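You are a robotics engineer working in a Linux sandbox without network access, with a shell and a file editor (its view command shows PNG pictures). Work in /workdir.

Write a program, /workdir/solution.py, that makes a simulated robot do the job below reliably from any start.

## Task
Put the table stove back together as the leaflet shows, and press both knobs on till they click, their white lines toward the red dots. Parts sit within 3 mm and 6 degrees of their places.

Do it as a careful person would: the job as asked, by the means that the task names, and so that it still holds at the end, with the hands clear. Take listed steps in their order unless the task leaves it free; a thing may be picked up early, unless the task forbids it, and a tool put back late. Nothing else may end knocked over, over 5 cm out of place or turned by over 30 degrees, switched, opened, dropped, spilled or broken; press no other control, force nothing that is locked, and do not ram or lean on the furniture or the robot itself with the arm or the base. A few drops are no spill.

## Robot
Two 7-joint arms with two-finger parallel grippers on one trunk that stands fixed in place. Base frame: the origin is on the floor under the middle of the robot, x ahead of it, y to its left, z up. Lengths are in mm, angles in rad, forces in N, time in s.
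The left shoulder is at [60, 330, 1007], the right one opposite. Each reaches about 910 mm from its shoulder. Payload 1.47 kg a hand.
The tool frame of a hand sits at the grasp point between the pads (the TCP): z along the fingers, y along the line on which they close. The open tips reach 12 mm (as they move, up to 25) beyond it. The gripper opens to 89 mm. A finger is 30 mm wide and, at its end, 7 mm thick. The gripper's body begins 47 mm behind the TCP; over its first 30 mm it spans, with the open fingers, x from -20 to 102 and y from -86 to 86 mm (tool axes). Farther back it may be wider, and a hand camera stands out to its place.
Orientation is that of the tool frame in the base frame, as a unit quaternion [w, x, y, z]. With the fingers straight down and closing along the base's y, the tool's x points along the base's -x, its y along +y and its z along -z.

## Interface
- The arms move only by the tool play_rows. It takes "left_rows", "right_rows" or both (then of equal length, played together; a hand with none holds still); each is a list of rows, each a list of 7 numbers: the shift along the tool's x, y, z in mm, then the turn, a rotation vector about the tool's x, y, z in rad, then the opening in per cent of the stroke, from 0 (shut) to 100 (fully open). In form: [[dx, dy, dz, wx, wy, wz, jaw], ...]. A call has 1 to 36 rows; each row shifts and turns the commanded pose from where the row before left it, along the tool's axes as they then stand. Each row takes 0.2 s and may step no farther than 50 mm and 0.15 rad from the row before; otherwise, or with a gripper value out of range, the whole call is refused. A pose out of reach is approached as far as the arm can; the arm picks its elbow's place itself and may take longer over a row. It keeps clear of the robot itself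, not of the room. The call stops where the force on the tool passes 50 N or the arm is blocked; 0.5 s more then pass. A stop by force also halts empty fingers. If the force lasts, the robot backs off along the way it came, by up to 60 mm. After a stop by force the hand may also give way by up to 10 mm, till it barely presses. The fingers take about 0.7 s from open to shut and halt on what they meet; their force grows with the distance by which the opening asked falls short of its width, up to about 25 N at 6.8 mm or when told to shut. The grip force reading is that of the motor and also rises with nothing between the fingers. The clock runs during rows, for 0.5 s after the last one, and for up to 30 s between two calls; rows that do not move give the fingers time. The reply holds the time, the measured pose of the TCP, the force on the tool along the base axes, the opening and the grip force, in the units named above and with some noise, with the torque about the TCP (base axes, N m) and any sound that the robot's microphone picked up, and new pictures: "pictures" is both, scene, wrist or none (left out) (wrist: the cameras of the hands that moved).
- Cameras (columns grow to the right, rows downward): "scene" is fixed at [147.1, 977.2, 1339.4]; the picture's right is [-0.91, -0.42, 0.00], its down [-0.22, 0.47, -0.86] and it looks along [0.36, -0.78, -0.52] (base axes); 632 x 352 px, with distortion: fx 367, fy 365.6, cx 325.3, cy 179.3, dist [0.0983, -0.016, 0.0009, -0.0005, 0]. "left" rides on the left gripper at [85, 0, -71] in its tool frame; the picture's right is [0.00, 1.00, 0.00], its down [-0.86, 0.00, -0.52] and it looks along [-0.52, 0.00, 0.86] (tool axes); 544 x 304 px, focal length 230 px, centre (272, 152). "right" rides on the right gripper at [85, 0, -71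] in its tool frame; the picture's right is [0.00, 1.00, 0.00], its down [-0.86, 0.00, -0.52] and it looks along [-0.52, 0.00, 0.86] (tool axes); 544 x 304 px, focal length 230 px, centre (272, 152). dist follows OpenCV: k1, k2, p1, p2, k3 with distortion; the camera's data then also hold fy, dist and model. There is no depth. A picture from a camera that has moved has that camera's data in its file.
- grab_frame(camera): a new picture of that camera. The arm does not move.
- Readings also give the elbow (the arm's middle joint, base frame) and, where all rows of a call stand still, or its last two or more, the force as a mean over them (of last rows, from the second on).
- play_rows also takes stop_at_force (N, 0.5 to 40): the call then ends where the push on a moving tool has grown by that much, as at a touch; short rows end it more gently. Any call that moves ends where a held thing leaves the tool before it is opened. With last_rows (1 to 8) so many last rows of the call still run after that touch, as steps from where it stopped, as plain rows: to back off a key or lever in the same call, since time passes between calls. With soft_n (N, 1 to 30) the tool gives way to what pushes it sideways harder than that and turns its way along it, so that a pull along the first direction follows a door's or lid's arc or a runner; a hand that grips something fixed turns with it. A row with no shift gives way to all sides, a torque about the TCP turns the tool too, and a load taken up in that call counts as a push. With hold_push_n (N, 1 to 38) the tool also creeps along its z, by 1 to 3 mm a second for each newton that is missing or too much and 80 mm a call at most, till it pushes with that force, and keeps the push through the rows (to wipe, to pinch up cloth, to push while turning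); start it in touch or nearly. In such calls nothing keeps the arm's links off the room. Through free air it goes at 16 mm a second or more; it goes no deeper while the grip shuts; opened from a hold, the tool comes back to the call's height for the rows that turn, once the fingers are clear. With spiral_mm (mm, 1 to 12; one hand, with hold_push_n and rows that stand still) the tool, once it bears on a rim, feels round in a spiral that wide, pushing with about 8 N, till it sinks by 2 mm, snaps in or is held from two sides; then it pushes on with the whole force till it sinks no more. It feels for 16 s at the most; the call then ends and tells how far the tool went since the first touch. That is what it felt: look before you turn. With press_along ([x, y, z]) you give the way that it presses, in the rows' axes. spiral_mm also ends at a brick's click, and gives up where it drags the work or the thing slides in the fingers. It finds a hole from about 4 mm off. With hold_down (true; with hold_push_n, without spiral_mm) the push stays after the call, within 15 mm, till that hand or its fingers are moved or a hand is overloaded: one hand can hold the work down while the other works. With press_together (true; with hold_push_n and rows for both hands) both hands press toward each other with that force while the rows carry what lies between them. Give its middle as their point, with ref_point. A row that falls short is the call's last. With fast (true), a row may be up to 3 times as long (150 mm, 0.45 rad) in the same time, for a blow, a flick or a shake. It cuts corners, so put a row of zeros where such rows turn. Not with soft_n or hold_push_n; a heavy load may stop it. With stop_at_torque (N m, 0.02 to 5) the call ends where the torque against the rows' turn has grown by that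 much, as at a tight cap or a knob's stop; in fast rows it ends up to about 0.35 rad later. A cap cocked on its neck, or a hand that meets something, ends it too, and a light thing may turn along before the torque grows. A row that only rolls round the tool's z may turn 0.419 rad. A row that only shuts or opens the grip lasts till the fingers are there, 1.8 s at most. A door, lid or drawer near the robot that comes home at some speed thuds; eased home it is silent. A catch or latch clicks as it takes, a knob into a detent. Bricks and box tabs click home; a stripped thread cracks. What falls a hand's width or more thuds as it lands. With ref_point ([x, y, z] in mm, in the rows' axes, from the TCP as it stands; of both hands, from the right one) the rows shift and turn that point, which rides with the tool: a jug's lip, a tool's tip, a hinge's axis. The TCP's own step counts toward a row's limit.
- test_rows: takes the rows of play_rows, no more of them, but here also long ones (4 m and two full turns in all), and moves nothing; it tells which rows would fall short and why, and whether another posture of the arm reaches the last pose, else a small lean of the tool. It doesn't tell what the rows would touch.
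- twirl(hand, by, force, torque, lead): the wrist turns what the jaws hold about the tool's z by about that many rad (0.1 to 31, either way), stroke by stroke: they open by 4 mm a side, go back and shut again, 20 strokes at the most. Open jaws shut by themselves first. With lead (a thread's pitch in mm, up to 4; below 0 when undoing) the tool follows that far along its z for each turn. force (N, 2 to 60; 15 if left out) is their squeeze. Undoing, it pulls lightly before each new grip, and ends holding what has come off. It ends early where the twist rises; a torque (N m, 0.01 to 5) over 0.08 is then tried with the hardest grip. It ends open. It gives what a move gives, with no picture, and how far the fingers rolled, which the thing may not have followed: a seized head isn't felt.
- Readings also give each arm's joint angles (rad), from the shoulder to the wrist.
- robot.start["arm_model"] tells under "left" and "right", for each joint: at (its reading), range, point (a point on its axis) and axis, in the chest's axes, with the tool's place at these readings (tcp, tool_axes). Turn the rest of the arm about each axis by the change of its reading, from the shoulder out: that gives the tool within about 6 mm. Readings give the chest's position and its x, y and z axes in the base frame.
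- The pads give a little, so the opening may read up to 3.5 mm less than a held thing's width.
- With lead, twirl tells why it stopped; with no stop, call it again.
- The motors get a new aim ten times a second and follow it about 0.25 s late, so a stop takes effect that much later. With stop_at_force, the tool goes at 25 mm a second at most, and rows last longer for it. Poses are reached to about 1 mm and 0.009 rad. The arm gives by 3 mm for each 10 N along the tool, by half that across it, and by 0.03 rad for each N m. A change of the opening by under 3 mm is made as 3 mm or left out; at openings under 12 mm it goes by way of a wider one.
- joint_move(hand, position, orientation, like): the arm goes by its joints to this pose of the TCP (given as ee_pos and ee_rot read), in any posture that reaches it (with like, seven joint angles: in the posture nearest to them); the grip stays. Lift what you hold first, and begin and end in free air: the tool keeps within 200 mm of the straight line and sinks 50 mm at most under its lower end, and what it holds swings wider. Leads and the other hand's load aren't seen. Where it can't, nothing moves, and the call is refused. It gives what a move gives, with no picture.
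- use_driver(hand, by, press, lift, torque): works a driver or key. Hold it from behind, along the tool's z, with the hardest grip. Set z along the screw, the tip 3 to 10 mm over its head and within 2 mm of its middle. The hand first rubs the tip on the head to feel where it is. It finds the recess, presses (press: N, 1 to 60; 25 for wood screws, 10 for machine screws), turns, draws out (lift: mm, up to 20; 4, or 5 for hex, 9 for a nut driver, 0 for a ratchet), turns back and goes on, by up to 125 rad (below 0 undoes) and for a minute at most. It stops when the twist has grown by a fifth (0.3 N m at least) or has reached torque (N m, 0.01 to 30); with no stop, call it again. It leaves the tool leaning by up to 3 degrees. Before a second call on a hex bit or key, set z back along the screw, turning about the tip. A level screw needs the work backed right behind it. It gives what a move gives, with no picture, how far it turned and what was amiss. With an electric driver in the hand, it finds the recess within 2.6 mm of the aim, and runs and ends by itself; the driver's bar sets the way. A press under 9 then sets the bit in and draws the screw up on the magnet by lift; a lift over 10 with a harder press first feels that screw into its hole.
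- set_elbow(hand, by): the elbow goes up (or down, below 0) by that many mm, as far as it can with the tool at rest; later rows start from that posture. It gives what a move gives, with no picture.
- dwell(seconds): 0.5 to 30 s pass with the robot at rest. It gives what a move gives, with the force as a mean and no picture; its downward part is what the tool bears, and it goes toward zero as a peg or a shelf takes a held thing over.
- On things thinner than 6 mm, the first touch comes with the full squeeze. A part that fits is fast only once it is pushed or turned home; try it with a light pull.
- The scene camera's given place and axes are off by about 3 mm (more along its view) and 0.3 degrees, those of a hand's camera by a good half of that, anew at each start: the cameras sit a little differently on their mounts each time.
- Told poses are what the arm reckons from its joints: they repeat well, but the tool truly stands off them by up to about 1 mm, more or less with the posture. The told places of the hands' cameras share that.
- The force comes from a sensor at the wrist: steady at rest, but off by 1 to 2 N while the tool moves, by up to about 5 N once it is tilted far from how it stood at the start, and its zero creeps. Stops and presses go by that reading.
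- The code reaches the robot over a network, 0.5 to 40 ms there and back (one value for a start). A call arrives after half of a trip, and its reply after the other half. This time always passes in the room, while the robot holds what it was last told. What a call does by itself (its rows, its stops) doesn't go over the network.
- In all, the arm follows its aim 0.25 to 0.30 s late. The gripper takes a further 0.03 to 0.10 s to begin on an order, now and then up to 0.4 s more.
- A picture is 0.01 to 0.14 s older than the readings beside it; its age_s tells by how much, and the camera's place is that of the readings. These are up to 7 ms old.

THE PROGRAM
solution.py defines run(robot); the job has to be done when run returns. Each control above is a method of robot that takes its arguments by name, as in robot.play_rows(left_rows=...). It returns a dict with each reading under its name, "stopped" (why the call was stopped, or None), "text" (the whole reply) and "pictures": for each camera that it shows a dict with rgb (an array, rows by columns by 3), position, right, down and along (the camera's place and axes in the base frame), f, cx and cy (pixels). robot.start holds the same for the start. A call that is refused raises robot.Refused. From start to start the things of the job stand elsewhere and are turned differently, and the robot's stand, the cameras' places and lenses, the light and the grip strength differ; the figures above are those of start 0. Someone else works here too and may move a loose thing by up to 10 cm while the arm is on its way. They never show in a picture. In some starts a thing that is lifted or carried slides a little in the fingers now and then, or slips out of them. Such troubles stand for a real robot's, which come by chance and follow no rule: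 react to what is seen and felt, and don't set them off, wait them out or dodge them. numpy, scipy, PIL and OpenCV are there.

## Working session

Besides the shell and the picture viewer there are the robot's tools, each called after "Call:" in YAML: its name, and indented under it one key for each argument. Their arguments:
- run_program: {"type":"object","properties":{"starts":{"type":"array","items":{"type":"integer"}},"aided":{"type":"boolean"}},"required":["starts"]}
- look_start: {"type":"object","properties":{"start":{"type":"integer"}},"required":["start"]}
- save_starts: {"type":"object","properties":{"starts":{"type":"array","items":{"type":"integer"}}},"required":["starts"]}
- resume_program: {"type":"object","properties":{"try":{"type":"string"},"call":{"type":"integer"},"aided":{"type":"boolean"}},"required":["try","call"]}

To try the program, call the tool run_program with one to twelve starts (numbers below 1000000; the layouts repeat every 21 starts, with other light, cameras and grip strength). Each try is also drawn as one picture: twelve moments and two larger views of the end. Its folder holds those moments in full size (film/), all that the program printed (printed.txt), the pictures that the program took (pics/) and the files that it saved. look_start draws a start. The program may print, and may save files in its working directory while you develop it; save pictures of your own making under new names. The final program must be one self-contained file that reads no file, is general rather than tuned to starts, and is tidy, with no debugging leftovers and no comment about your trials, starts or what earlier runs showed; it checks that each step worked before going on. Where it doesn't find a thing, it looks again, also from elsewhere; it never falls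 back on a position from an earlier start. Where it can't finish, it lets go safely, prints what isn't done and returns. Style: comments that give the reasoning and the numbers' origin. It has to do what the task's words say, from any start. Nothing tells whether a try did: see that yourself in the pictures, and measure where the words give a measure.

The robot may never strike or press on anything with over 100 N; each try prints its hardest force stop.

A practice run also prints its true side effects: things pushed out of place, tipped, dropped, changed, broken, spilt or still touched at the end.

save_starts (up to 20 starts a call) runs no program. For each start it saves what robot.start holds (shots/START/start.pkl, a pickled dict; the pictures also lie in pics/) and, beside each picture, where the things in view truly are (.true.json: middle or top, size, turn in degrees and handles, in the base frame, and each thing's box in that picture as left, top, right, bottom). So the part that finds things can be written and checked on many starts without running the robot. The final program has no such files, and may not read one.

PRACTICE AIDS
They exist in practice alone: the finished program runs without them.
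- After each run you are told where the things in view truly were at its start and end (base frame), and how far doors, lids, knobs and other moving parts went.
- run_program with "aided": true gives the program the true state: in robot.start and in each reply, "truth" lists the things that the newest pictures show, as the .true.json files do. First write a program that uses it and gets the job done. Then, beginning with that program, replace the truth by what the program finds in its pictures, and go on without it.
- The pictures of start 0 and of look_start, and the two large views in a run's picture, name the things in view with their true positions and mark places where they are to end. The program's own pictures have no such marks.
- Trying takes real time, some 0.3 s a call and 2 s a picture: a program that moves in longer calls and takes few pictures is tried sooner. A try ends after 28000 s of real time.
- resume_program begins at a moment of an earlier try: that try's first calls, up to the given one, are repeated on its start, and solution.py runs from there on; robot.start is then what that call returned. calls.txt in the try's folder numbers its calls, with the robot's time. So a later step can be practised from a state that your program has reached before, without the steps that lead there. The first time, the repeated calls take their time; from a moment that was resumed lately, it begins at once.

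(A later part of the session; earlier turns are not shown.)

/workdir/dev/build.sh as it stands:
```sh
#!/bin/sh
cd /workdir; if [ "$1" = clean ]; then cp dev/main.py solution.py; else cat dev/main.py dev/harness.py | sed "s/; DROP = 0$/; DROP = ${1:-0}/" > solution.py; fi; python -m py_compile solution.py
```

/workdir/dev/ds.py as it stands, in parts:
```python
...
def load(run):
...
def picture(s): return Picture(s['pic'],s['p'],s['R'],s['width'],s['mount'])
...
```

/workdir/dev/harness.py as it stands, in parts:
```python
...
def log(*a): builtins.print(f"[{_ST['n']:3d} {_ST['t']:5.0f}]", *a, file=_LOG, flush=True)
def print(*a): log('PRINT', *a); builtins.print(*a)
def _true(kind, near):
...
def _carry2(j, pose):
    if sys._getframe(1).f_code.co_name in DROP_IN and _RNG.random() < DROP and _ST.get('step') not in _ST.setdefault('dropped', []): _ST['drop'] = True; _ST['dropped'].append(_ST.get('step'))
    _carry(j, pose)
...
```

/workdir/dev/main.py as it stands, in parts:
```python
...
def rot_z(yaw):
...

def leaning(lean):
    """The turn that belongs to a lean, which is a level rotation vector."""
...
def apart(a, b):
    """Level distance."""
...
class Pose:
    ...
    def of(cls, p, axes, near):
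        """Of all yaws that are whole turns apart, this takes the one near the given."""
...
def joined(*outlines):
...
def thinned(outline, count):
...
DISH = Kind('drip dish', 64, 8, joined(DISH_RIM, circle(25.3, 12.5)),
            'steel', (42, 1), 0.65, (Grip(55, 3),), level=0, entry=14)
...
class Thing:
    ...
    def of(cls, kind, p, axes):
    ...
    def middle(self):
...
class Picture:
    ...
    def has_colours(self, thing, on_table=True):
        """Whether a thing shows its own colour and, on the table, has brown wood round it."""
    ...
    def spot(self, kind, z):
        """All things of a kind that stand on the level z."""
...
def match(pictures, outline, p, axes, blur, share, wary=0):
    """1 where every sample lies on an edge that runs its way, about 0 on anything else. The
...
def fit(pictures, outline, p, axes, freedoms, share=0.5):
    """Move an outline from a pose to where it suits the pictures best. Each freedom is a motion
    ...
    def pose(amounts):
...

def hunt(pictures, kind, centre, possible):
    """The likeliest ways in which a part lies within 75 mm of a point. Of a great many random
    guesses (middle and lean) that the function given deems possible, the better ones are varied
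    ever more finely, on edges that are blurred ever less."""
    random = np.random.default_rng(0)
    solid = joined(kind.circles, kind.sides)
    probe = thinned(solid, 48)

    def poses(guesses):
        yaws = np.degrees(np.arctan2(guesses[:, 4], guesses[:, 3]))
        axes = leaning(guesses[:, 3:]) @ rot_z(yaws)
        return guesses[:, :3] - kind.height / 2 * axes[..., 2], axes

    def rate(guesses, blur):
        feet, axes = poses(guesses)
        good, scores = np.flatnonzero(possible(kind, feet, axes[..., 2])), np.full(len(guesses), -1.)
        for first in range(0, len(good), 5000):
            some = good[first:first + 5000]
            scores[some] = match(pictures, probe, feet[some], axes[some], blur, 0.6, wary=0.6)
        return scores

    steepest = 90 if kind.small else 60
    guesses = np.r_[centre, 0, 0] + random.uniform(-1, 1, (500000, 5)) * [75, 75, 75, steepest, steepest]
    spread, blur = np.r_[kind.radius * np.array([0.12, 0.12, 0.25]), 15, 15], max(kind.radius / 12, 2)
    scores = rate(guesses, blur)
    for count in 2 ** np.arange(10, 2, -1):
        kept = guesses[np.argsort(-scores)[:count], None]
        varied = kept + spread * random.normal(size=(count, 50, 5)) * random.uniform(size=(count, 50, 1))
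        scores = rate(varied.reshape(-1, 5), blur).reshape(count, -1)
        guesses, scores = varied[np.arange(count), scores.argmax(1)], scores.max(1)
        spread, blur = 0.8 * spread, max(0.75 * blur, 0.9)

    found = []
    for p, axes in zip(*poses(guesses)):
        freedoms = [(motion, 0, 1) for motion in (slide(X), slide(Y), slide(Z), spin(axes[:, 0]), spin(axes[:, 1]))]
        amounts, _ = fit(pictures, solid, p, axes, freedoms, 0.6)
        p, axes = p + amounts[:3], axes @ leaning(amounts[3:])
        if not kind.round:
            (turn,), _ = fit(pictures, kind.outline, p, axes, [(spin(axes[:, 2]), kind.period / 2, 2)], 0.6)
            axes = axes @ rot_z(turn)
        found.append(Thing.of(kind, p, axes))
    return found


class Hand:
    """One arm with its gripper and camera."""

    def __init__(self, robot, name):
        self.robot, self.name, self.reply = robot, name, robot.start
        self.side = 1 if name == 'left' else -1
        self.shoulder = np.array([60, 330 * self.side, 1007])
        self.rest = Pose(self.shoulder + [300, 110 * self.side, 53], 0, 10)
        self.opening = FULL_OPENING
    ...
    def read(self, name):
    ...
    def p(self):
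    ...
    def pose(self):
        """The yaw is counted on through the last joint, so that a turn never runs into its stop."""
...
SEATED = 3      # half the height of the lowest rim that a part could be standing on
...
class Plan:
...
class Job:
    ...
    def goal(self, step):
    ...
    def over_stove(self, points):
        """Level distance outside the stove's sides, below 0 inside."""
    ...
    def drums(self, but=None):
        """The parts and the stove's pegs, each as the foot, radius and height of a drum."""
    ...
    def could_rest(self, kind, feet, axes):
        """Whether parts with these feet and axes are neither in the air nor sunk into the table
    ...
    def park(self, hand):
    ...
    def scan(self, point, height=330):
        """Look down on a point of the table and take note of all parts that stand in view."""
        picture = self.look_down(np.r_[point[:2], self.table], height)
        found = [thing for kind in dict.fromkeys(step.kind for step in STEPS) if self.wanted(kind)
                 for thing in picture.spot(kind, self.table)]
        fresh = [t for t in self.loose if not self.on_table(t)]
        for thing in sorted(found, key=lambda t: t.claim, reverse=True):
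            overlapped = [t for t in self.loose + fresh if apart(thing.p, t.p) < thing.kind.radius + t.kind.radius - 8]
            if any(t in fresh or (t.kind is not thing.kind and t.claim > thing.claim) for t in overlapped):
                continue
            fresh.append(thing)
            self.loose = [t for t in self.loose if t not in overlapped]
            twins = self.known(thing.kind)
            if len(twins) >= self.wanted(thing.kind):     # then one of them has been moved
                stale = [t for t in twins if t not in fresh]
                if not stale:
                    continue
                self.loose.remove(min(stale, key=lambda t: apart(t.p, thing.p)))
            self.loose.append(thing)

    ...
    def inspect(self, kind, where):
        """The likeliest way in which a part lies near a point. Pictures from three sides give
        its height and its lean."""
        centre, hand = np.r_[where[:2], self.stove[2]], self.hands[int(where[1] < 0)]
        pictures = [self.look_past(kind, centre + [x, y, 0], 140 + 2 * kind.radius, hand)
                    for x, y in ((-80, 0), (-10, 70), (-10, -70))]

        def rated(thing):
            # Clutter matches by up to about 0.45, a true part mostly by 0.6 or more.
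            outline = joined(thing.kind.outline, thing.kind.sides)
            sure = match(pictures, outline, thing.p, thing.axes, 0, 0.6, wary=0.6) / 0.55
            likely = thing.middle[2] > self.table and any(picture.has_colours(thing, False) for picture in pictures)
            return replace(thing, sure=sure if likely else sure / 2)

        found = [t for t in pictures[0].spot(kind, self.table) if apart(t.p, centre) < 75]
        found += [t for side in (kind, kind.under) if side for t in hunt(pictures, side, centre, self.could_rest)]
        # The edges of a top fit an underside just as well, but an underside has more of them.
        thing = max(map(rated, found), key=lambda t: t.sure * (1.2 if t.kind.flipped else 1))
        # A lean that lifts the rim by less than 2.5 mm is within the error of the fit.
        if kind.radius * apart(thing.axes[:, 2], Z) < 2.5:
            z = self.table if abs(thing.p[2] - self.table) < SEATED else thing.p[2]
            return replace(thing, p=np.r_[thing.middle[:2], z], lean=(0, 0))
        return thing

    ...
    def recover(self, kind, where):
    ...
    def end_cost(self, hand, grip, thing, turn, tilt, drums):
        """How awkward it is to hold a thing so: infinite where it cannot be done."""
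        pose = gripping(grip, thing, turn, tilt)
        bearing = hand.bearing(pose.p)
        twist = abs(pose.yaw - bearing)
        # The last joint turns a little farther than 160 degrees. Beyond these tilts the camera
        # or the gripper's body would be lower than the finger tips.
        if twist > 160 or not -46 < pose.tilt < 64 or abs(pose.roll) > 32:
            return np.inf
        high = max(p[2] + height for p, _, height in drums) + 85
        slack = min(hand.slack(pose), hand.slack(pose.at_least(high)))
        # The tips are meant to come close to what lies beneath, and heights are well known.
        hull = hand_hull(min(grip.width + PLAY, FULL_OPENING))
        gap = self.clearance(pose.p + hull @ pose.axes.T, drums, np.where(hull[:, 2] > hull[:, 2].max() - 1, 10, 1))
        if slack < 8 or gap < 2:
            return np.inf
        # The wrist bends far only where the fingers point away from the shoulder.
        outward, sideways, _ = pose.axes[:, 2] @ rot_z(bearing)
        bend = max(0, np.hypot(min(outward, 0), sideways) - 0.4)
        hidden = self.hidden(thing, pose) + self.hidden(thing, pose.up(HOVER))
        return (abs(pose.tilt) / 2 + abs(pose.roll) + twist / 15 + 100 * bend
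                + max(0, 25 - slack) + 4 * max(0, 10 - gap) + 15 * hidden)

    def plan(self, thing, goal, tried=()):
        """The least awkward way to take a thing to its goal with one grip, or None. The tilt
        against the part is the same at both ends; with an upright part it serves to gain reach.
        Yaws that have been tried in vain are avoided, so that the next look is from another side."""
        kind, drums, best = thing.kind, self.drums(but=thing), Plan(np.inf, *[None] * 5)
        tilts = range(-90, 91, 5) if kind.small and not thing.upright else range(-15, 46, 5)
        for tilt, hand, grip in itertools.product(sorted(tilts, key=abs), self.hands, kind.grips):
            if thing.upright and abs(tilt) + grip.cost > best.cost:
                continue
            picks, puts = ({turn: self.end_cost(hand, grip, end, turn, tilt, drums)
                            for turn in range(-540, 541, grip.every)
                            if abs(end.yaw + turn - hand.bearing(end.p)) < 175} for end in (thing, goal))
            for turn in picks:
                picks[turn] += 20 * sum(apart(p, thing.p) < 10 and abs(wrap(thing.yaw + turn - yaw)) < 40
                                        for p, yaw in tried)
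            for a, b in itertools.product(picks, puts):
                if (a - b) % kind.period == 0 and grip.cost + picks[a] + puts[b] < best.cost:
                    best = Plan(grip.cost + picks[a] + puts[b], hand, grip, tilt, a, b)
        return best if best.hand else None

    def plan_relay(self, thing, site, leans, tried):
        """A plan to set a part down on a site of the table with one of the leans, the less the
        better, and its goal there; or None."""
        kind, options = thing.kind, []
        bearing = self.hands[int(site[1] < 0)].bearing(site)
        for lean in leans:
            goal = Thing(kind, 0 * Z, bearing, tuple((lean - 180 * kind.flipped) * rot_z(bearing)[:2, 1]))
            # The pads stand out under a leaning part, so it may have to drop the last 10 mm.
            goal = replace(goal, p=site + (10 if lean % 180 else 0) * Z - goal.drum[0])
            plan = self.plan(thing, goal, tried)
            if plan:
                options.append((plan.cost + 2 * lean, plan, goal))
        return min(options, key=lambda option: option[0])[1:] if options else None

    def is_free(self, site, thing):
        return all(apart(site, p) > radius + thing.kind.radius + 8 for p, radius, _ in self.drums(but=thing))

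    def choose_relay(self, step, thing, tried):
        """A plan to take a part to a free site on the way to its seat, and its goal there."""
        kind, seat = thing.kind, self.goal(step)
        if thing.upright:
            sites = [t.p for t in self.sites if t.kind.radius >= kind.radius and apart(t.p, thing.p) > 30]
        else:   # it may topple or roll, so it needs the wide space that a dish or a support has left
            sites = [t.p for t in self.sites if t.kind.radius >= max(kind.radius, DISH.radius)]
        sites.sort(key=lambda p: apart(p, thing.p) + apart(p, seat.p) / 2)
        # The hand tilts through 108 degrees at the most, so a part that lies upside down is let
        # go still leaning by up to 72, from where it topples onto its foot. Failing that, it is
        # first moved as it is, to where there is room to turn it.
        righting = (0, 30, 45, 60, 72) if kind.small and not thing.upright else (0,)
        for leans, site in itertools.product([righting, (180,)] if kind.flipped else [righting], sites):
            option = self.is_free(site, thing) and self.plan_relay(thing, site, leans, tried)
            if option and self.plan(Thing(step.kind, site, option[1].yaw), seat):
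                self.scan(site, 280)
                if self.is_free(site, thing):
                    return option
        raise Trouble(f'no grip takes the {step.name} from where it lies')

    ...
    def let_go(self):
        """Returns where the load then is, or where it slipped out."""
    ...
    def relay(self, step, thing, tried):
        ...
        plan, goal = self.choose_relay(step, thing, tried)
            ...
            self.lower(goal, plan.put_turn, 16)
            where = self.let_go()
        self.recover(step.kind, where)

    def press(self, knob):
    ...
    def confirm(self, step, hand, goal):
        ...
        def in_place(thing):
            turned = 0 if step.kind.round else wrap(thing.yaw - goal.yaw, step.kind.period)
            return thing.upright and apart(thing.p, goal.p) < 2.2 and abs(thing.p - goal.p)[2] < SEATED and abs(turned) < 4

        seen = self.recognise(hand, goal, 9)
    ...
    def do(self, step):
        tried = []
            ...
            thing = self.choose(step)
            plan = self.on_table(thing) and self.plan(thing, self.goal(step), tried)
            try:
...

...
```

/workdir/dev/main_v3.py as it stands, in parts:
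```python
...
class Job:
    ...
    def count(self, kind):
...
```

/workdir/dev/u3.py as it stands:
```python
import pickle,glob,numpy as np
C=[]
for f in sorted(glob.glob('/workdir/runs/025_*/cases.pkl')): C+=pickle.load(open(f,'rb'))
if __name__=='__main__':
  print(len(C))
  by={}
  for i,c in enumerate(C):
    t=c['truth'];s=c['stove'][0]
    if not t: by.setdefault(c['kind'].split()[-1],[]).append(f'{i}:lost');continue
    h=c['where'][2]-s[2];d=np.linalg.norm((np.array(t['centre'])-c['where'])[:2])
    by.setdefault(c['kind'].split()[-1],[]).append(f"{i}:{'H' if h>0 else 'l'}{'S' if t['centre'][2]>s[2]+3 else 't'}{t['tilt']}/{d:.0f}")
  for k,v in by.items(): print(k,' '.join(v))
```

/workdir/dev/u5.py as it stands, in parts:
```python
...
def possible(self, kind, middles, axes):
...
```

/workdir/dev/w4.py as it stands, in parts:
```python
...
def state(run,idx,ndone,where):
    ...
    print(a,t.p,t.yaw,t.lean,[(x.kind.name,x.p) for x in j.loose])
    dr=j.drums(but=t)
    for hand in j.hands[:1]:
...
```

```bash
cd /workdir/dev; python - <<'EOF'
s=open('main.py').read()
def rep(a,b):
    global s
    assert s.count(a)==1,(s.count(a),a)
    s=s.replace(a,b)
rep("abs(pose.roll) > 32","abs(pose.roll) > 46")
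rep("def plan(self, thing, goal, tried=()):","def plan(self, thing, goal, drums, tried=()):")
rep("kind, drums, best = thing.kind, self.drums(but=thing), Plan(np.inf, *[None] * 5)","kind, best = thing.kind, Plan(np.inf, *[None] * 5)")
rep('''"""The least awkward way to take a thing to its goal with one grip, or None. The tilt
        against the part is the same at both ends; with an upright part it serves to gain reach.
        Yaws that have been tried in vain are avoided, so that the next look is from another side."""''',
'''"""The least awkward way to take a thing to its goal with one grip, clear of the drums, or
        None. The tilt against the part is the same at both ends; with an upright part it serves to
        gain reach. Yaws that have been tried in vain are avoided, for a look from another side."""''')
rep("plan = self.plan(thing, goal, tried)","plan = self.plan(thing, goal, self.drums(but=thing), tried)")
rep("self.plan(Thing(step.kind, site, option[1].yaw), seat)","self.plan(Thing(step.kind, site, option[1].yaw), seat, self.drums(but=thing))")
rep("self.plan(thing, self.goal(step), tried)","self.plan(thing, self.goal(step), self.drums(but=thing), tried)")
rep("""        return all(apart(site, p) > radius + thing.kind.radius + 8 for p, radius, _ in self.drums(but=thing))
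""","""        gaps = [apart(site, p) - radius for p, radius, _ in self.drums(but=thing)]
        return min(self.over_stove(site), *gaps) > thing.kind.radius + 8
""")
rep("""        else:   # it may topple or roll, so it needs the wide space that a dish or a support has left
            sites = [t.p for t in self.sites if t.kind.radius >= max(kind.radius, DISH.radius)]
""","""        else:   # it may topple or roll, so it needs the wide space that a dish or a support has left
            sites = [t.p for t in self.sites if not t.kind.small]
""")
rep("""            sites = [t.p for t in self.sites if t.kind.radius >= kind.radius and apart(t.p, thing.p) > 30]
""","""            sites = [t.p for t in self.sites if (kind.small or not t.kind.small) and apart(t.p, thing.p) > 30]
""")
rep("z = self.table if abs(thing.p[2] - self.table) < SEATED else thing.p[2]","z = self.table if abs(thing.p[2] - self.table) < 6 else thing.p[2]")
rep("""            where = self.let_go()
        self.recover(step.kind, where)""","""            where = self.let_go()
            self.park(plan.hand)    # steep tilts leave the arm in an awkward posture
        self.recover(step.kind, where)""")
rep("""            return thing.upright and apart(thing.p, goal.p) < 2.2 and abs(thing.p - goal.p)[2] < SEATED and abs(turned) < 4
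""","""            down = thing.upright and abs(thing.p[2] - goal.p[2]) < SEATED
            return down and apart(thing.p, goal.p) < 2.2 and abs(turned) < 4
""")
open('main.py','w').write(s)
EOF
cat >> w4.py <<'EOF'
EOF
sed -i 's/^    dr=j.drums(but=t)$/    p,g=j.choose_relay(step,t,[]);print(p.cost,p.hand.name,p.grip.out,p.tilt,gripping(p.grip,t,p.pick_turn,p.tilt).angles,g.p);continue/' w4.py; python w4.py | cut -c1-200
```

```text
('028_start57', 92, 8, [724, 295, 812]) [714.81 277.52 790.41] 174.0911864388037 (np.float64(-36.83195686809732), np.float64(18.80211489932617)) [('pan support', array([ 716.  , -378.  ,  739.03])), (
68.62236502500346 left 46 15 [  0.2   -2.61 -38.04] [770.   481.   739.03]
('028_start58', 87, 8, [747, 397, 839]) [737.9  412.67 743.55] 77.3146242675763 (np.float64(-2.6756701385051427), np.float64(1.9586167788525441)) [('pan support', array([ 744.  , -410.  ,  741.32])), 
23.795043326587013 left 46 20 [-12.65  18.68  -3.04] [833.   509.   741.32]
('028_start61', 76, 8, [712, 30, 897]) [718.41  64.15 818.68] 47.2261467701922 (np.float64(-5.367629273527229), np.float64(0.8714445389587383)) [('pan support', array([ 803.  , -465.  ,  739.27])), ('
12.555810534012648 left 46 5 [-42.89   8.01  -4.53] [782.   267.   739.27]
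```

```bash
cd /workdir/dev; sed -i "s/_RNG.random() < DROP and/_RNG.random() < (DROP.get(j.load.origin.kind.name.split()[-1], 0) if DROP else 0) and/" harness.py; sed -i "s/def print(\*a): log('PRINT', \*a); builtins.print(\*a)/def print(*a): log('PRINT', *a); 'slipped' in a[0] or builtins.print(*a)/" harness.py; ./build.sh "dict(support=1,knob=0.7)"; grep "DROP = " ../solution.py
```

```text
_RNG = np.random.default_rng(); DROP = dict(support=1,knob=0.7)
```

Call:
run_program:
  starts: [63,64,65,66,67,68]
  aided: true

```text
start 63: the program ran to its end; ended at 566 s after 259 calls; force stops 0; side effects: none; picture: runs/029_start63/film.png
truly, at the start (base frame, mm): drip dish middle [547.0, 513.0, 746.0], turned -134.0 degrees; large burner cup middle [463.0, 150.0, 752.0], turned -73.0 degrees; large burner ring middle [458.0, 48.0, 748.0], turned -122.0 degrees; large burner cap middle [457.0, -119.0, 748.0], turned -112.0 degrees; pan support middle [759.0, 481.0, 769.0], turned -78.0 degrees; drip dish middle [535.0, -450.0, 746.0], turned -34.0 degrees; small burner cup middle [444.0, -41.0, 752.0], turned -112.0 degrees; small burner ring middle [449.0, -187.0, 748.0], turned -86.0 degrees; small burner cap middle [429.0, 238.0, 748.0], turned -72.0 degrees; pan support middle [745.0, -411.0, 769.0], turned 17.0 degrees; stove knob middle [619.0, 344.0, 752.0], turned 117.0 degrees; stove knob middle [465.0, -285.0, 752.0], turned -77.0 degrees; table stove middle [651.0, 0.0, 783.0], turned -90.0 degrees
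truly, at the end (base frame, mm): drip dish middle [662.0, 128.0, 818.0], turned -179.0 degrees; large burner cup middle [662.0, 128.0, 826.0], turned -58.0 degrees; large burner ring middle [663.0, 129.0, 840.0], turned -107.0 degrees; large burner cap middle [663.0, 129.0, 849.0], turned -97.0 degrees; pan support middle [663.0, 129.0, 841.0], turned -180.0 degrees; drip dish middle [661.0, -128.0, 818.0], turned -3.0 degrees; small burner cup middle [662.0, -128.0, 826.0], turned -127.0 degrees; small burner ring middle [662.0, -128.0, 840.0], turned -117.0 degrees; small burner cap middle [662.0, -128.0, 849.0], turned -118.0 degrees; pan support middle [662.0, -128.0, 841.0], turned -180.0 degrees; stove knob middle [616.0, 255.0, 752.0], turned 56.0 degrees; stove knob middle [465.0, -285.0, 752.0], turned -77.0 degrees
Stopped: no grip takes the knob on the left from where it lies. Not done: knob on the left, knob on the right

start 64: the program ran to its end; ended at 745 s after 339 calls; force stops 0; side effects: none; picture: runs/029_start64/film.png
truly, at the start (base frame, mm): drip dish middle [532.0, 384.0, 746.0], turned 39.0 degrees; large burner cup middle [500.0, 146.0, 752.0], turned -82.0 degrees; large burner ring middle [493.0, 46.0, 748.0], turned -89.0 degrees; large burner cap middle [513.0, -155.0, 748.0], turned 156.0 degrees; pan support middle [740.0, 417.0, 769.0], turned 158.0 degrees; drip dish middle [524.0, -468.0, 746.0], turned -96.0 degrees; small burner cup middle [521.0, -83.0, 752.0], turned -90.0 degrees; small burner ring middle [514.0, -244.0, 748.0], turned -98.0 degrees; small burner cap middle [500.0, -21.0, 748.0], turned -68.0 degrees; pan support middle [781.0, -483.0, 769.0], turned -138.0 degrees; stove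 knob middle [609.0, 226.0, 752.0], turned 111.0 degrees; stove knob middle [478.0, -321.0, 752.0], turned 79.0 degrees; table stove middle [702.0, -50.0, 783.0], turned -90.0 degrees
truly, at the end (base frame, mm): drip dish middle [712.0, 79.0, 818.0], turned 10.0 degrees; large burner cup middle [712.0, 78.0, 826.0], turned -83.0 degrees; large burner ring middle [712.0, 78.0, 840.0], turned -59.0 degrees; large burner cap middle [713.0, 78.0, 849.0], turned 171.0 degrees; pan support middle [711.0, 79.0, 841.0], turned 90.0 degrees; drip dish middle [712.0, -178.0, 818.0], turned -66.0 degrees; small burner cup middle [712.0, -177.0, 826.0], turned -105.0 degrees; small burner ring middle [712.0, -177.0, 840.0], turned -114.0 degrees; small burner cap middle [712.0, -178.0, 849.0], turned -83.0 degrees; pan support middle [712.0, -178.0, 841.0], turned -90.0 degrees; stove knob middle [610.0, -14.0, 826.0], turned -90.0 degrees; stove knob middle [610.0, -86.0, 826.0], turned -90.0 degrees
The stove is together, and both knobs have clicked.

start 65: the program ran to its end; ended at 800 s after 359 calls; force stops 0; side effects: none; picture: runs/029_start65/film.png
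truly, at the start (base frame, mm): drip dish middle [477.0, 312.0, 746.0], turned -98.0 degrees; large burner cup middle [471.0, 87.0, 752.0], turned -88.0 degrees; large burner ring middle [447.0, -1.0, 748.0], turned -176.0 degrees; large burner cap middle [448.0, -283.0, 748.0], turned -152.0 degrees; pan support middle [684.0, 351.0, 769.0], turned 51.0 degrees; drip dish middle [540.0, -529.0, 746.0], turned 171.0 degrees; small burner cup middle [472.0, -202.0, 752.0], turned -12.0 degrees; small burner ring middle [434.0, -77.0, 748.0], turned -98.0 degrees; small burner cap middle [705.0, 187.0, 748.0], turned -171.0 degrees; pan support middle [773.0, -486.0, 769.0], turned -143.0 degrees; stove knob middle [573.0, 204.0, 752.0], turned -82.0 degrees; stove knob middle [501.0, -390.0, 752.0], turned -73.0 degrees; table stove middle [652.0, -100.0, 783.0], turned -90.0 degrees
truly, at the end (base frame, mm): drip dish middle [662.0, 27.0, 818.0], turned -128.0 degrees; large burner cup middle [662.0, 28.0, 826.0], turned 47.0 degrees; large burner ring middle [662.0, 28.0, 840.0], turned -161.0 degrees; large burner cap middle [662.0, 28.0, 849.0], turned -121.0 degrees; pan support middle [663.0, 27.0, 841.0], turned -90.0 degrees; drip dish middle [663.0, -228.0, 818.0], turned -144.0 degrees; small burner cup middle [662.0, -227.0, 826.0], turned -162.0 degrees; small burner ring middle [663.0, -227.0, 840.0], turned -178.0 degrees; small burner cap middle [663.0, -228.0, 849.0], turned -171.0 degrees; pan support middle [663.0, -229.0, 841.0], turned -90.0 degrees; stove knob middle [560.0, -64.0, 826.0], turned -89.0 degrees; stove knob middle [560.0, -136.0, 826.0], turned -90.0 degrees
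The stove is together, and both knobs have clicked.

start 66: the program ran to its end; ended at 699 s after 341 calls; force stops 0; side effects: none; picture: runs/029_start66/film.png
truly, at the start (base frame, mm): drip dish middle [546.0, 436.0, 746.0], turned -138.0 degrees; large burner cup middle [595.0, 244.0, 752.0], turned 90.0 degrees; large burner ring middle [498.0, 61.0, 748.0], turned -94.0 degrees; large burner cap middle [524.0, -153.0, 748.0], turned -79.0 degrees; pan support middle [770.0, 329.0, 769.0], turned -126.0 degrees; drip dish middle [552.0, -416.0, 746.0], turned -81.0 degrees; small burner cup middle [527.0, -75.0, 752.0], turned -82.0 degrees; small burner ring middle [480.0, -236.0, 748.0], turned -99.0 degrees; small burner cap middle [464.0, -167.0, 748.0], turned 177.0 degrees; pan support middle [839.0, -406.0, 769.0], turned -11.0 degrees; stove knob middle [497.0, 246.0, 752.0], turned -49.0 degrees; stove knob middle [526.0, -298.0, 752.0], turned -179.0 degrees; table stove middle [701.0, -50.0, 783.0], turned -90.0 degrees
truly, at the end (base frame, mm): drip dish middle [711.0, 77.0, 818.0], turned -174.0 degrees; large burner cup middle [712.0, 78.0, 826.0], turned 120.0 degrees; large burner ring middle [712.0, 78.0, 840.0], turned -79.0 degrees; large burner cap middle [713.0, 78.0, 849.0], turned -57.0 degrees; pan support middle [712.0, 77.0, 841.0], turned -180.0 degrees; drip dish middle [712.0, -177.0, 818.0], turned -51.0 degrees; small burner cup middle [712.0, -178.0, 826.0], turned 128.0 degrees; small burner ring middle [712.0, -177.0, 840.0], turned -99.0 degrees; small burner cap middle [712.0, -177.0, 849.0], turned 177.0 degrees; pan support middle [712.0, -178.0, 841.0], turned 0.0 degrees; stove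 knob middle [610.0, -14.0, 826.0], turned -90.0 degrees; stove knob middle [610.0, -86.0, 826.0], turned -90.0 degrees
The stove is together, and both knobs have clicked.

start 67: the program ran to its end; ended at 618 s after 284 calls; force stops 0; side effects: none; picture: runs/029_start67/film.png
truly, at the start (base frame, mm): drip dish middle [591.0, 287.0, 746.0], turned 42.0 degrees; large burner cup middle [485.0, 104.0, 752.0], turned 115.0 degrees; large burner ring middle [514.0, -50.0, 748.0], turned -88.0 degrees; large burner cap middle [507.0, -300.0, 748.0], turned 13.0 degrees; pan support middle [805.0, 255.0, 769.0], turned -149.0 degrees; drip dish middle [585.0, -544.0, 746.0], turned -83.0 degrees; small burner cup middle [510.0, -186.0, 752.0], turned -82.0 degrees; small burner ring middle [493.0, -385.0, 748.0], turned 115.0 degrees; small burner cap middle [531.0, -128.0, 748.0], turned -93.0 degrees; pan support middle [809.0, -533.0, 769.0], turned -56.0 degrees; stove knob middle [568.0, 128.0, 752.0], turned -85.0 degrees; stove knob middle [664.0, -428.0, 752.0], turned 79.0 degrees; table stove middle [701.0, -150.0, 783.0], turned -90.0 degrees
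truly, at the end (base frame, mm): drip dish middle [712.0, -22.0, 818.0], turned 14.0 degrees; large burner cup middle [712.0, -22.0, 826.0], turned 100.0 degrees; large burner ring middle [711.0, -21.0, 840.0], turned -88.0 degrees; large burner cap middle [711.0, -21.0, 849.0], turned 43.0 degrees; pan support middle [713.0, -23.0, 841.0], turned -179.0 degrees; drip dish middle [712.0, -278.0, 818.0], turned -68.0 degrees; small burner cup middle [713.0, -278.0, 826.0], turned -112.0 degrees; small burner ring middle [713.0, -278.0, 840.0], turned 114.0 degrees; small burner cap middle [714.0, -278.0, 849.0], turned 88.0 degrees; pan support middle [713.0, -278.0, 841.0], turned 90.0 degrees; stove knob middle [610.0, -114.0, 826.0], turned -91.0 degrees; stove knob middle [630.0, -317.0, 828.0], turned -164.0 degrees
Stopped: no grip takes the knob on the right from where it lies. Not done: knob on the right

start 68: the program ran to its end; ended at 243 s after 94 calls; force stops 0; side effects: none; picture: runs/029_start68/film.png
truly, at the start (base frame, mm): drip dish middle [496.0, 361.0, 746.0], turned -90.0 degrees; large burner cup middle [463.0, 141.0, 752.0], turned -100.0 degrees; large burner ring middle [464.0, 50.0, 748.0], turned -100.0 degrees; large burner cap middle [472.0, -213.0, 748.0], turned 22.0 degrees; pan support middle [751.0, 328.0, 769.0], turned 16.0 degrees; drip dish middle [510.0, -535.0, 746.0], turned -8.0 degrees; small burner cup middle [459.0, -104.0, 752.0], turned -81.0 degrees; small burner ring middle [529.0, -332.0, 748.0], turned -71.0 degrees; small burner cap middle [423.0, -40.0, 748.0], turned 80.0 degrees; pan support middle [704.0, -460.0, 769.0], turned 69.0 degrees; stove knob middle [446.0,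 252.0, 752.0], turned 106.0 degrees; stove knob middle [452.0, -287.0, 752.0], turned -180.0 degrees; table stove middle [652.0, -50.0, 783.0], turned -90.0 degrees
truly, at the end (base frame, mm): drip dish middle [663.0, 77.0, 818.0], turned -114.0 degrees; large burner cup middle [662.0, 77.0, 826.0], turned -99.0 degrees; large burner ring middle [464.0, 50.0, 748.0], turned -100.0 degrees; large burner cap middle [471.0, -224.0, 748.0], turned 9.0 degrees; pan support middle [751.0, 328.0, 769.0], turned 16.0 degrees; drip dish middle [663.0, -178.0, 818.0], turned 37.0 degrees; small burner cup middle [491.0, -174.0, 752.0], turned 116.0 degrees; small burner ring middle [529.0, -332.0, 748.0], turned -71.0 degrees; small burner cap middle [423.0, -40.0, 748.0], turned 80.0 degrees; pan support middle [704.0, -460.0, 769.0], turned 69.0 degrees; stove knob middle [446.0, 252.0, 752.0], turned 106.0 degrees; stove knob middle [452.0, -287.0, 752.0], turned -180.0 degrees
Stopped: no grip takes the small burner cup on the right from where it lies. Not done: small burner cup on the right, large burner ring on the left, small burner ring on the right, large burner cap on the left, small burner cap on the right, pan support on the left, pan support on the right, knob on the left, knob on the right
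```

```bash
cd /workdir; python dev/sum.py 029 170 | grep -v "SETBACK it sl\|PRINT \|held thing left\|GRASP True\|  lower\| scan #"
```

```text
== 029_start63 [256   566] cpu 88.354033569
[ 30    95]   see #11 match 0.01 shift [ 5.8 -4.2] NOT SEEN err [ 70.8 -25.7  -0.6] TILT 1 seen 0
[ 31    96]   GRASP False 66.9
[156   347] LANDED pan support from [118. 367.  -7.] at [112. 409. -73.] tilt 0
[163   355]   INSPECT #46 [705. 367. 806.] 1.37 [698.6 409.3 740.9] err [-1.4  0.3  0.9] yaw 0.3
[188   407] LANDED pan support from [  94. -213.   86.] at [  92. -269.  -25.] tilt 48
[195   415]   INSPECT #55 [ 681. -213.  899.] 1.31 [ 681.4 -247.3  797.4] err [ 1.3  0.2 -0.1] yaw 11.2 TILT 48 seen 48
[201   428]   INSPECT #58 [ 681. -269.  817.] 1.34 [ 681.5 -247.4  797.5] err [ 1.4  0.1 -0. ] yaw 11.0 TILT 48 seen 48
[203   438] RELAY pan support [ 681.5 -247.4  797.5] to [ 746.2 -411.7  740.9] lean 0 right cost 41 w 5 out 46 tilt 25 angles [-79. -22.  12.]>[-7. 25.  0.]
[213   466] LANDED pan support from [ 160. -412.  -44.] at [ 159. -411.  -73.] tilt 0
[220   474]   INSPECT #62 [ 748. -412.  768.] 1.39 [ 748.4 -412.1  740.9] err [ 1.4 -1.1  0.9] yaw 0.1
[245   525] LANDED knob from [ 26. 241.  24.] at [ 28. 255. -73.] tilt 0
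[254   541]   INSPECT #71 [614. 241. 836.] 1.10 [615.  256.  740.9] err [-1.   1.   0.9] yaw 0.5
[254   541] plan knob [615.  256.  740.9] None
== 029_start64 [335   745] cpu 128.225382541
[ 29    96]   see #10 match 0.02 shift [2.2 8.8] NOT SEEN err [-30.5 -52.2   1.1]
[156   342] LANDED pan support from [101. 366.  -6.] at [ 99. 400. -74.] tilt 0
[163   350]   INSPECT #46 [739. 316. 807.] 1.41 [737.8 349.3 741.6] err [ 0.8 -0.7  1.6] yaw 0.4
[189   400] LANDED pan support from [ 130. -356.   -7.] at [ 132. -395.  -74.] tilt 0
[196   408]   INSPECT #55 [ 768. -406.  807.] 1.40 [ 771.6 -446.   741.6] err [ 1.6 -1.   1.6] yaw -0.0
[221   459] LANDED knob from [-20. 207.  80.] at [-21. 229.  -2.] tilt 0
[228   466]   INSPECT #64 [618. 157. 893.] 0.98 [619.6 180.2 795.2] err [  1.1   0.1 -17. ] TILT 0 seen 171
[238   492]   INSPECT #69 [648. 218. 750.] 0.96 [617.9 181.7 794.6] err [  0.1   0.9 -17.5] TILT 0 seen 171
[257   559] RELAY knob [619.6 180.2 795.2] to [533.5 382.8 741.6] lean 180 left cost 65 w 36 out 0 tilt 30 angles [-103.   23.    6.]>[ 6. 30.  0.]
[268   589] LANDED knob from [-106.  432.  -75.] at [-107.  432.  -74.] tilt 0
[275   597]   INSPECT #79 [532. 382. 738.] 1.09 [531.2 381.6 741.6] err [ 0.2 -0.4  1.6] yaw 0.1
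[305   666] LANDED knob from [-103. -196.   25.] at [-117. -205.  -74.] tilt 0
[312   675]   INSPECT #88 [ 535. -246.  838.] 1.11 [ 521.6 -255.   741.6] err [ 0.6 -0.   1.6] yaw 3.5
== 029_start65 [355   800] cpu 140.784046639
[ 29    97]   see #10 match -0.01 shift [ 8.  -4.6] NOT SEEN err [-59.1  28.5   0.8]
[113   268] LANDED small burner ring from [-110.  -15.   20.] at [-138.   53.  -72.] tilt 180
[120   276]   INSPECT #34 [ 477. -116.  833.] 1.65 [451.1 -48.1 740.3] err [ 1.1 -0.1  0.3] TILT 180 seen 180
[126   294]   INSPECT #37 [451. -48. 748.] 1.65 [451.2 -48.1 740.3] err [ 1.2 -0.1  0.3] TILT 180 seen 180
[130   317] RELAY small burner ring [451.2 -48.1 740.3] to [484.5 311.2 777.1] lean 72 left cost 71 w 46 out 0 tilt -45 angles [-190.  -45.    0.]>[-3. 63.  0.]
[141   354] LANDED small burner ring from [-110.  413.  -48.] at [-139.  413.  -72.] tilt 0
[148   364]   INSPECT #41 [478. 312. 764.] 1.75 [449.  311.6 740.3] err [ 0.  -0.4  0.3]
[202   485] LANDED pan support from [ 80. 167.  87.] at [ 72. 287. -31.] tilt 37
[209   494]   INSPECT #58 [668.  67. 899.] 0.55 [658.6 158.4 775.2] err [  2.1 -15.7  -8.6] yaw 2.7 TILT 37 seen 25
[215   507]   INSPECT #61 [662. 170. 801.] 1.33 [659.8 168.  786.7] err [ 0.  -0.4 -0.2] yaw 2.3 TILT 37 seen 37
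[217   518] RELAY pan support [659.8 168.  786.7] to [683.9 351.  740.3] lean 0 left cost 39 w 5 out 46 tilt 15 angles [ 66. -19. -17.]>[ 2. 15.  0.]
[228   545] LANDED pan support from [ 97. 451. -39.] at [ 99. 452. -72.] tilt 0
[235   554]   INSPECT #65 [684. 350. 773.] 1.45 [687.3 349.9 740.3] err [ 0.3 -1.1  0.3] yaw -0.4
[260   605] LANDED pan support from [ 117. -358.    8.] at [ 118. -383.  -72.] tilt 0
[267   612]   INSPECT #74 [ 705. -459.  821.] 1.43 [ 707.1 -485.8  740.3] err [ 1.1 -1.8  0.3] yaw -0.5
[292   661] LANDED knob from [-24. 254.  23.] at [-19. 279. -72.] tilt 0
[299   669]   INSPECT #83 [563. 153. 836.] 1.08 [569.1 177.4 740.3] err [ 0.1 -0.6  0.3] yaw -1.4
[328   738] LANDED knob from [ -86. -281.   15.] at [ -87. -287.  -72.] tilt 0
[335   746]   INSPECT #92 [ 502. -382.  827.] 1.17 [ 501.6 -388.4  740.3] err [ 0.6 -0.4  0.3] yaw -0.8
[343   773]   peek #97 [0.92, 0.69] seat [0.1 0.7 0. ] sunk [2.7] w 12.8 left slide [-0.5 -0.6 -0.1] tilt 0 SLID
== 029_start66 [337   699] cpu 114.9662666879
[ 36   104] LANDED drip dish from [-67. 401. -32.] at [-80. 452. -71.] tilt 0
[ 43   112]   INSPECT #12 [570. 351. 781.] 1.59 [555.7 401.3 740.6] err [-1.3 -0.7  1.1]
[ 49   125]   INSPECT #15 [556. 401. 745.] 1.55 [555.9 401.2 740.6] err [-1.1 -0.8  1.1]
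[ 51   135]   see #18 match -0.02 shift [8.6 1.2] NOT SEEN err [-62.1 -18.8   0.1]
[ 63   156] LANDED drip dish from [  2. 476. -31.] at [  2. 478. -71.] tilt 0
[ 70   163]   INSPECT #22 [639. 426. 781.] 1.56 [638.3 427.5 740.6] err [-0.7 -0.5  1.1]
[163   353] LANDED large burner cap from [-113. -103.  -28.] at [-106. -104.  -73.] tilt 0
[171   368]   INSPECT #50 [ 525. -153.  784.] 1.53 [ 530.5 -153.7  740.6] err [-0.5  0.3  0.6]
[210   448] LANDED pan support from [129. 347.  25.] at [126. 352. -73.] tilt 0
[217   456]   INSPECT #63 [766. 297. 838.] 1.41 [762.2 301.8 740.6] err [-0.8 -0.2  0.6] yaw -0.4
[242   506] LANDED pan support from [ 111. -339.   41.] at [ 114. -352.  -73.] tilt 0
[249   514]   INSPECT #72 [ 748. -389.  853.] 1.42 [ 750.2 -401.9  740.6] err [-0.8  0.1  0.6] yaw 0.0
[274   563] LANDED knob from [-124.  236.  -24.] at [-140.  269.  -73.] tilt 0
[281   572]   INSPECT #81 [513. 186. 788.] 1.14 [496.5 219.2 740.6] err [-0.5  0.2  0.6] yaw -0.1
[311   639] LANDED knob from [-107. -232.    6.] at [-111. -248.  -73.] tilt 0
[318   648]   INSPECT #90 [ 530. -282.  819.] 1.15 [ 525.3 -298.2  740.6] err [-0.7 -0.2  0.6] yaw 0.5
== 029_start67 [281   618] cpu 112.493165195
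[146   306] LANDED pan support from [157. 367.  -7.] at [167. 404. -72.] tilt 0
[153   314]   INSPECT #44 [794. 218. 805.] 1.44 [805.2 254.2 739.9] err [ 1.2  0.2 -0.1] yaw 0.2
[178   366] LANDED pan support from [ 100. -233.   87.] at [ 105. -276.  -27.] tilt 42
[185   373]   INSPECT #53 [ 737. -382.  899.] 1.29 [ 742.8 -406.6  790.7] err [ 0.8 -0.  -1.7] yaw -7.3 TILT 42 seen 42
[187   383] RELAY pan support [ 742.8 -406.6  790.7] to [ 809.4 -533.3  739.9] lean 0 right cost 34 w 5 out 46 tilt 25 angles [-81. -16.   9.]>[-15.  25.   0.]
[197   412] LANDED pan support from [ 173. -383.  -44.] at [ 174. -383.  -72.] tilt 0
[204   421]   INSPECT #57 [ 811. -533.  768.] 1.41 [ 811.3 -533.4  739.9] err [ 0.3 -0.4 -0.1] yaw 0.4
[236   489] plan knob [ 663.4 -423.8  739.9] right cost 56 w 36 out 0 tilt 0 angles [-92.  -0.   0.]>[90. -0.  0.]
[247   508] LANDED knob from [  -7. -153.   81.] at [  -7. -167.    4.] tilt 14
[254   516]   INSPECT #71 [ 630. -303.  893.] 0.64 [ 691.4 -298.9  864.4] err [61.4 18.1 48.4] TILT 14 seen 180
[260   535]   INSPECT #74 [ 691. -299.  876.] 0.69 [ 708.8 -273.6  839.9] err [80.3 41.6 23.7] TILT 14 seen 169
== 029_start68 [ 94   243] cpu 66.491216779
[ 79   190] LANDED small burner cup from [-109.  -64.   24.] at [ -96. -124.  -73.] tilt 180
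[ 86   197]   INSPECT #23 [ 478. -114.  836.] 1.69 [ 491.3 -174.   740.6] err [ 0.3 -0.   0.6] TILT 180 seen 180
[ 92   216]   INSPECT #26 [ 491. -174.  753.] 1.71 [ 491.3 -174.   740.6] err [0.3 0.  0.6] TILT 180 seen 180
```

```bash
cd /workdir/dev; python - <<'EOF'
import pickle,cv2,numpy as np
ims=[]
for run,idx in (('029_start64',64),('029_start67',71)):
    S=pickle.load(open(f'/workdir/runs/{run}/shots.pkl','rb'))
    ims.append(np.hstack([cv2.resize(s['pic']['rgb'][20:290,130:420,::-1],None,fx=1.6,fy=1.6,interpolation=cv2.INTER_CUBIC) for s in S[idx:idx+3]]))
cv2.imwrite('/workdir/view/a.png',np.vstack(ims))
EOF
```

```text
(no output)
```

View /workdir/view/a.png

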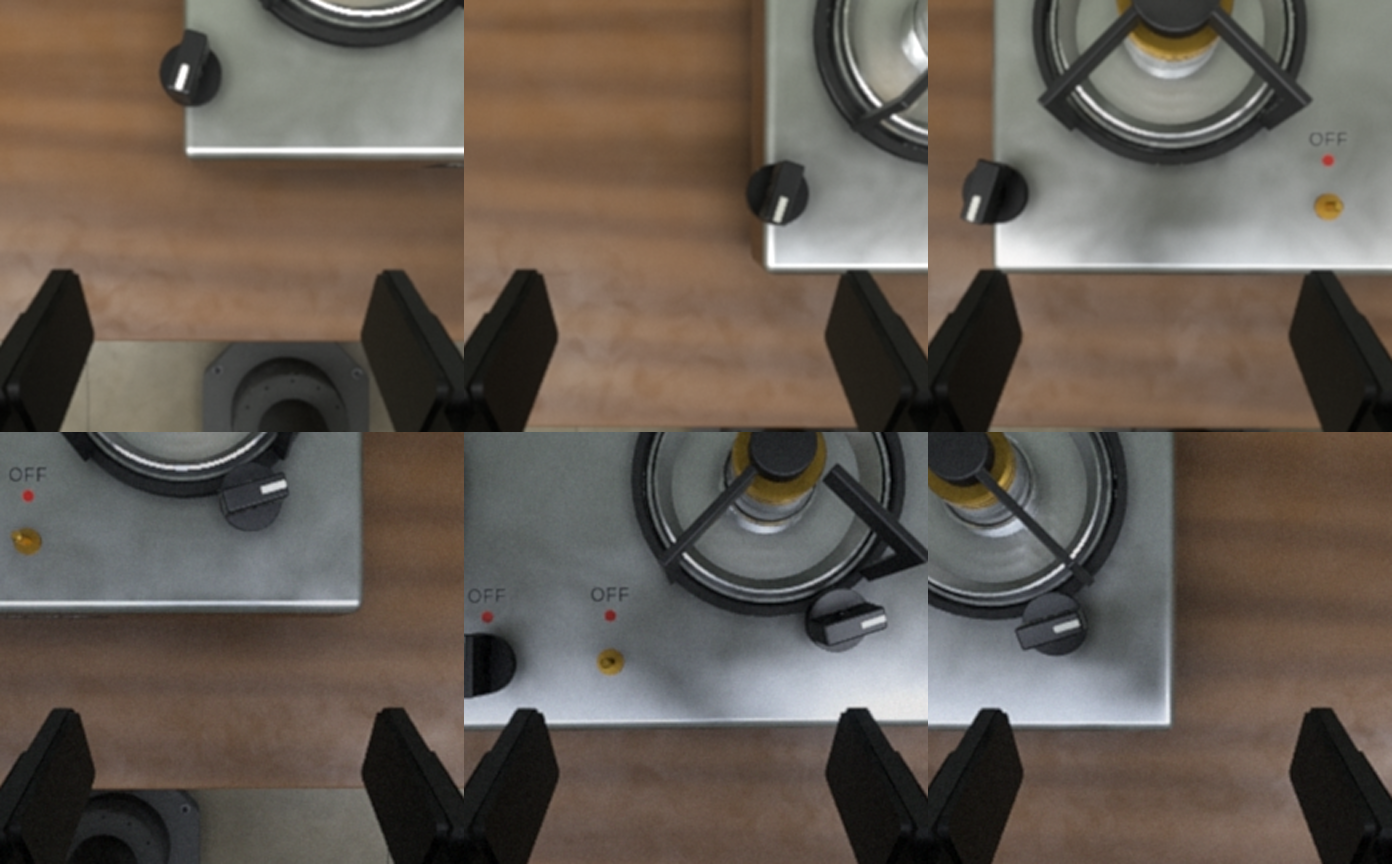

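```bash
cd /workdir/dev; python - <<'EOF'
s=open('main.py').read()
def rep(a,b):
    global s
    assert s.count(a)==1,(s.count(a),a)
    s=s.replace(a,b)
a=s.index("def hunt("); b=s.index("class Hand:")
s=s[:a]+'''def hunt(pictures, kind, centre, possible):
    """The likeliest ways in which a part lies within 75 mm of a point. Of a great many random
    guesses (middle, lean and turn) that the function given deems possible, the better ones are
    varied ever more finely, on edges that are blurred ever less."""
    random = np.random.default_rng(0)
    solid = joined(kind.circles, kind.sides)

    def poses(guesses):
        yaws = np.degrees(np.arctan2(guesses[:, 4], guesses[:, 3])) + guesses[:, 5]
        axes = leaning(guesses[:, 3:5]) @ rot_z(yaws)
        return guesses[:, :3] - kind.height / 2 * axes[..., 2], axes

    def rate(guesses, probe, blur):
        feet, axes = poses(guesses)
        good, scores = np.flatnonzero(possible(kind, feet, axes[..., 2])), np.full(len(guesses), -1.)
        for first in range(0, len(good), 5000):
            some = good[first:first + 5000]
            scores[some] = match(pictures, probe, feet[some], axes[some], blur, 0.6, wary=0.6)
        return scores

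    steepest, turn = 90 if kind.small else 60, 0 if kind.round else kind.period / 2
    guesses = np.r_[centre, 0, 0, 0] + random.uniform(-1, 1, (500000, 6)) * [75, 75, 75, steepest, steepest, turn]
    spread, blur = np.r_[kind.radius * np.array([0.12, 0.12, 0.25]), 15, 15, turn], max(kind.radius / 12, 2)
    scores = rate(guesses, thinned(solid, 48), blur)    # the marks would only mislead at first
    outline = joined(solid, kind.marks)
    for count in 2 ** np.arange(10, 2, -1):
        kept = guesses[np.argsort(-scores)[:count], None]
        varied = kept + spread * random.normal(size=(count, 50, 6)) * random.uniform(size=(count, 50, 1))
        scores = rate(varied.reshape(-1, 6), thinned(outline, 48 if kind.round else 72), blur).reshape(count, -1)
        guesses, scores = varied[np.arange(count), scores.argmax(1)], scores.max(1)
        spread, blur = spread * [0.8, 0.8, 0.8, 0.8, 0.8, 0.6], max(0.75 * blur, 0.9)

    found = []
    for p, axes in zip(*poses(guesses)):
        motions = [*map(slide, (X, Y, Z)), *map(spin, axes.T[:2 if kind.round else 3])]
        amounts, _ = fit(pictures, outline, p, axes, [(motion, 0, 1) for motion in motions], 0.6)
        motion = amounts @ motions
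        found.append(Thing.of(kind, p + motion[:3], Rotation.from_rotvec(motion[3:]).as_matrix() @ axes))
    return found


'''+s[b:]
rep("""        yaws = np.degrees(np.arctan2(guesses[:, 4], guesses[:, 3])) + guesses[:, 5]
""","""        # The edges of the sides count on the lean being about x; the others don't mind.
        yaws = np.degrees(np.arctan2(guesses[:, 4], guesses[:, 3])) if kind.round else guesses[:, 5]
""")
rep("""            likely = thing.middle[2] > self.table and any(picture.has_colours(thing, False) for picture in pictures)
            return replace(thing, sure=sure if likely else sure / 2)
""","""            rests, = self.could_rest(thing.kind, thing.p[None], thing.axes[None, :, 2])
            coloured = any(picture.has_colours(thing, False) for picture in pictures)
            return replace(thing, sure=sure if rests and coloured else sure / 2)
""")
rep("""        found = [t for t in pictures[0].spot(kind, self.table) if apart(t.p, centre) < 75]
        found += [t""","""        found = [t""")
open('main.py','w').write(s)
EOF
cat > w5.py <<'EOF'
from w4 import *
for a in (('029_start64',64,10,[618,157,893]),('029_start64',69,10,[648,218,750]),('029_start67',71,11,[630,-303,893]),('029_start65',58,8,[668,67,899])):
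    j,step,t=state(*a);print(a,t.middle,t.yaw,np.hypot(*t.lean),t.kind.flipped,t.sure)
EOF
python - <<'EOF' > /tmp/idx.txt
import sys;sys.path.insert(0,'/workdir/dev')
from u3 import C
for k in ('knob','pan support'): print(','.join(str(i) for i,c in enumerate(C) if c['kind']==k and c['truth']))
EOF
export OMP_NUM_THREADS=1; (python u9.py $(sed -n 1p /tmp/idx.txt) > /tmp/k.txt &); python w5.py; python u9.py $(sed -n 2p /tmp/idx.txt) > /tmp/s.txt; sleep 120; cat /tmp/k.txt /tmp/s.txt
```

```text
('029_start64', 64, 10, [618, 157, 893]) [617.   178.45 825.36] 162.12156294071622 0.0 False 1.1465795055040027
('029_start64', 69, 10, [648, 218, 750]) [616.69 178.31 824.18] 161.26974815380913 0.0 False 1.0661294949350646
('029_start67', 71, 11, [630, -303, 893]) [ 630.44 -316.28  828.51] -71.81907990095218 15.015503326682387 False 1.000390020921961
('029_start65', 58, 8, [668, 67, 899]) [695.96 136.47 797.9 ] 22.210348664260152 27.65212195193946 False 0.47356981206905546
19 knob tilt 123 d 45.0 | 0.73 e1.2 L123 yaw0 14s BAD
45 knob tilt 0 d 28.0 | 1.14 e1.2 L0 yaw-2 13s 
57 knob tilt 0 d 32.0 | 1.10 e0.6 L0 yaw-0 12s 
102 knob tilt 107 d 200.0 | 0.52 e278.0 L80 yaw-20 12s BAD
103 knob tilt 0 d 278.0 | 0.72 e873.5 L180 yaw0 13s BAD
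15 pan support tilt 3 d 20.0 | 1.34 e1.1 L3 yaw0 8s 
16 pan support tilt 0 d 30.0 | 1.39 e1.5 L0 yaw-0 7s 
17 pan support tilt 0 d 22.0 | 1.40 e1.1 L0 yaw-0 7s 
18 pan support tilt 10 d 9.0 | 1.33 e1.8 L10 yaw-0 5s 
28 pan support tilt 0 d 33.0 | 1.36 e1.5 L0 yaw0 8s 
29 pan support tilt 180 d 218.0 | 0.39 e291.2 L35 yaw-5 8s BAD
30 pan support tilt 6 d 18.0 | 1.35 e1.8 L6 yaw-0 5s 
41 pan support tilt 0 d 29.0 | 1.37 e0.7 L0 yaw-0 8s 
42 pan support tilt 9 d 5.0 | 1.40 e1.2 L9 yaw0 5s 
43 pan support tilt 0 d 28.0 | 1.38 e1.6 L0 yaw0 7s 
44 pan support tilt 52 d 53.0 | 1.25 e2.2 L52 yaw-9 8s 
53 pan support tilt 0 d 31.0 | 1.45 e1.1 L0 yaw0 7s 
54 pan support tilt 0 d 27.0 | 1.44 e1.7 L0 yaw0 7s 
55 pan support tilt 9 d 25.0 | 1.41 e1.1 L9 yaw-0 8s 
56 pan support tilt 33 d 29.0 | 1.41 e0.9 L33 yaw5 8s 
76 pan support tilt 0 d 39.0 | 1.43 e0.6 L0 yaw0 6s 
77 pan support tilt 39 d 31.0 | 1.35 e0.9 L38 yaw-6 8s 
78 pan support tilt 0 d 38.0 | 1.39 e1.1 L0 yaw0 8s 
79 pan support tilt 0 d 3.0 | 1.41 e1.1 L0 yaw-0 8s 
80 pan support tilt 0 d 1.0 | 1.30 e1.4 L0 yaw0 5s 
81 pan support tilt 0 d 2.0 | 1.31 e1.2 L0 yaw-0 5s 
82 pan support tilt 0 d 1.0 | 1.31 e1.0 L0 yaw-0 5s 
95 pan support tilt 0 d 29.0 | 1.40 e1.7 L0 yaw-0 8s 
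96 pan support tilt 2 d 5.0 | 1.41 e1.2 L2 yaw-0 5s 
97 pan support tilt 3 d 7.0 | 1.43 e0.9 L3 yaw-0 5s 
98 pan support tilt 3 d 16.0 | 1.46 e1.3 L3 yaw0 5s 
99 pan support tilt 3 d 25.0 | 1.43 e1.2 L3 yaw0 5s 
100 pan support tilt 0 d 21.0 | 1.39 e2.7 L0 yaw0 8s 
101 pan support tilt 45 d 54.0 | 1.25 e2.1 L45 yaw0 7s 
121 pan support tilt 9 d 3.0 | 1.30 e1.1 L9 yaw0 5s 
122 pan support tilt 9 d 94.0 | 1.32 e0.7 L9 yaw-1 8s 
136 pan support tilt 42 d 18.0 | 1.37 e1.4 L42 yaw-8 8s 
137 pan support tilt 41 d 32.0 | 1.26 e1.4 L41 yaw-1 7s 
```

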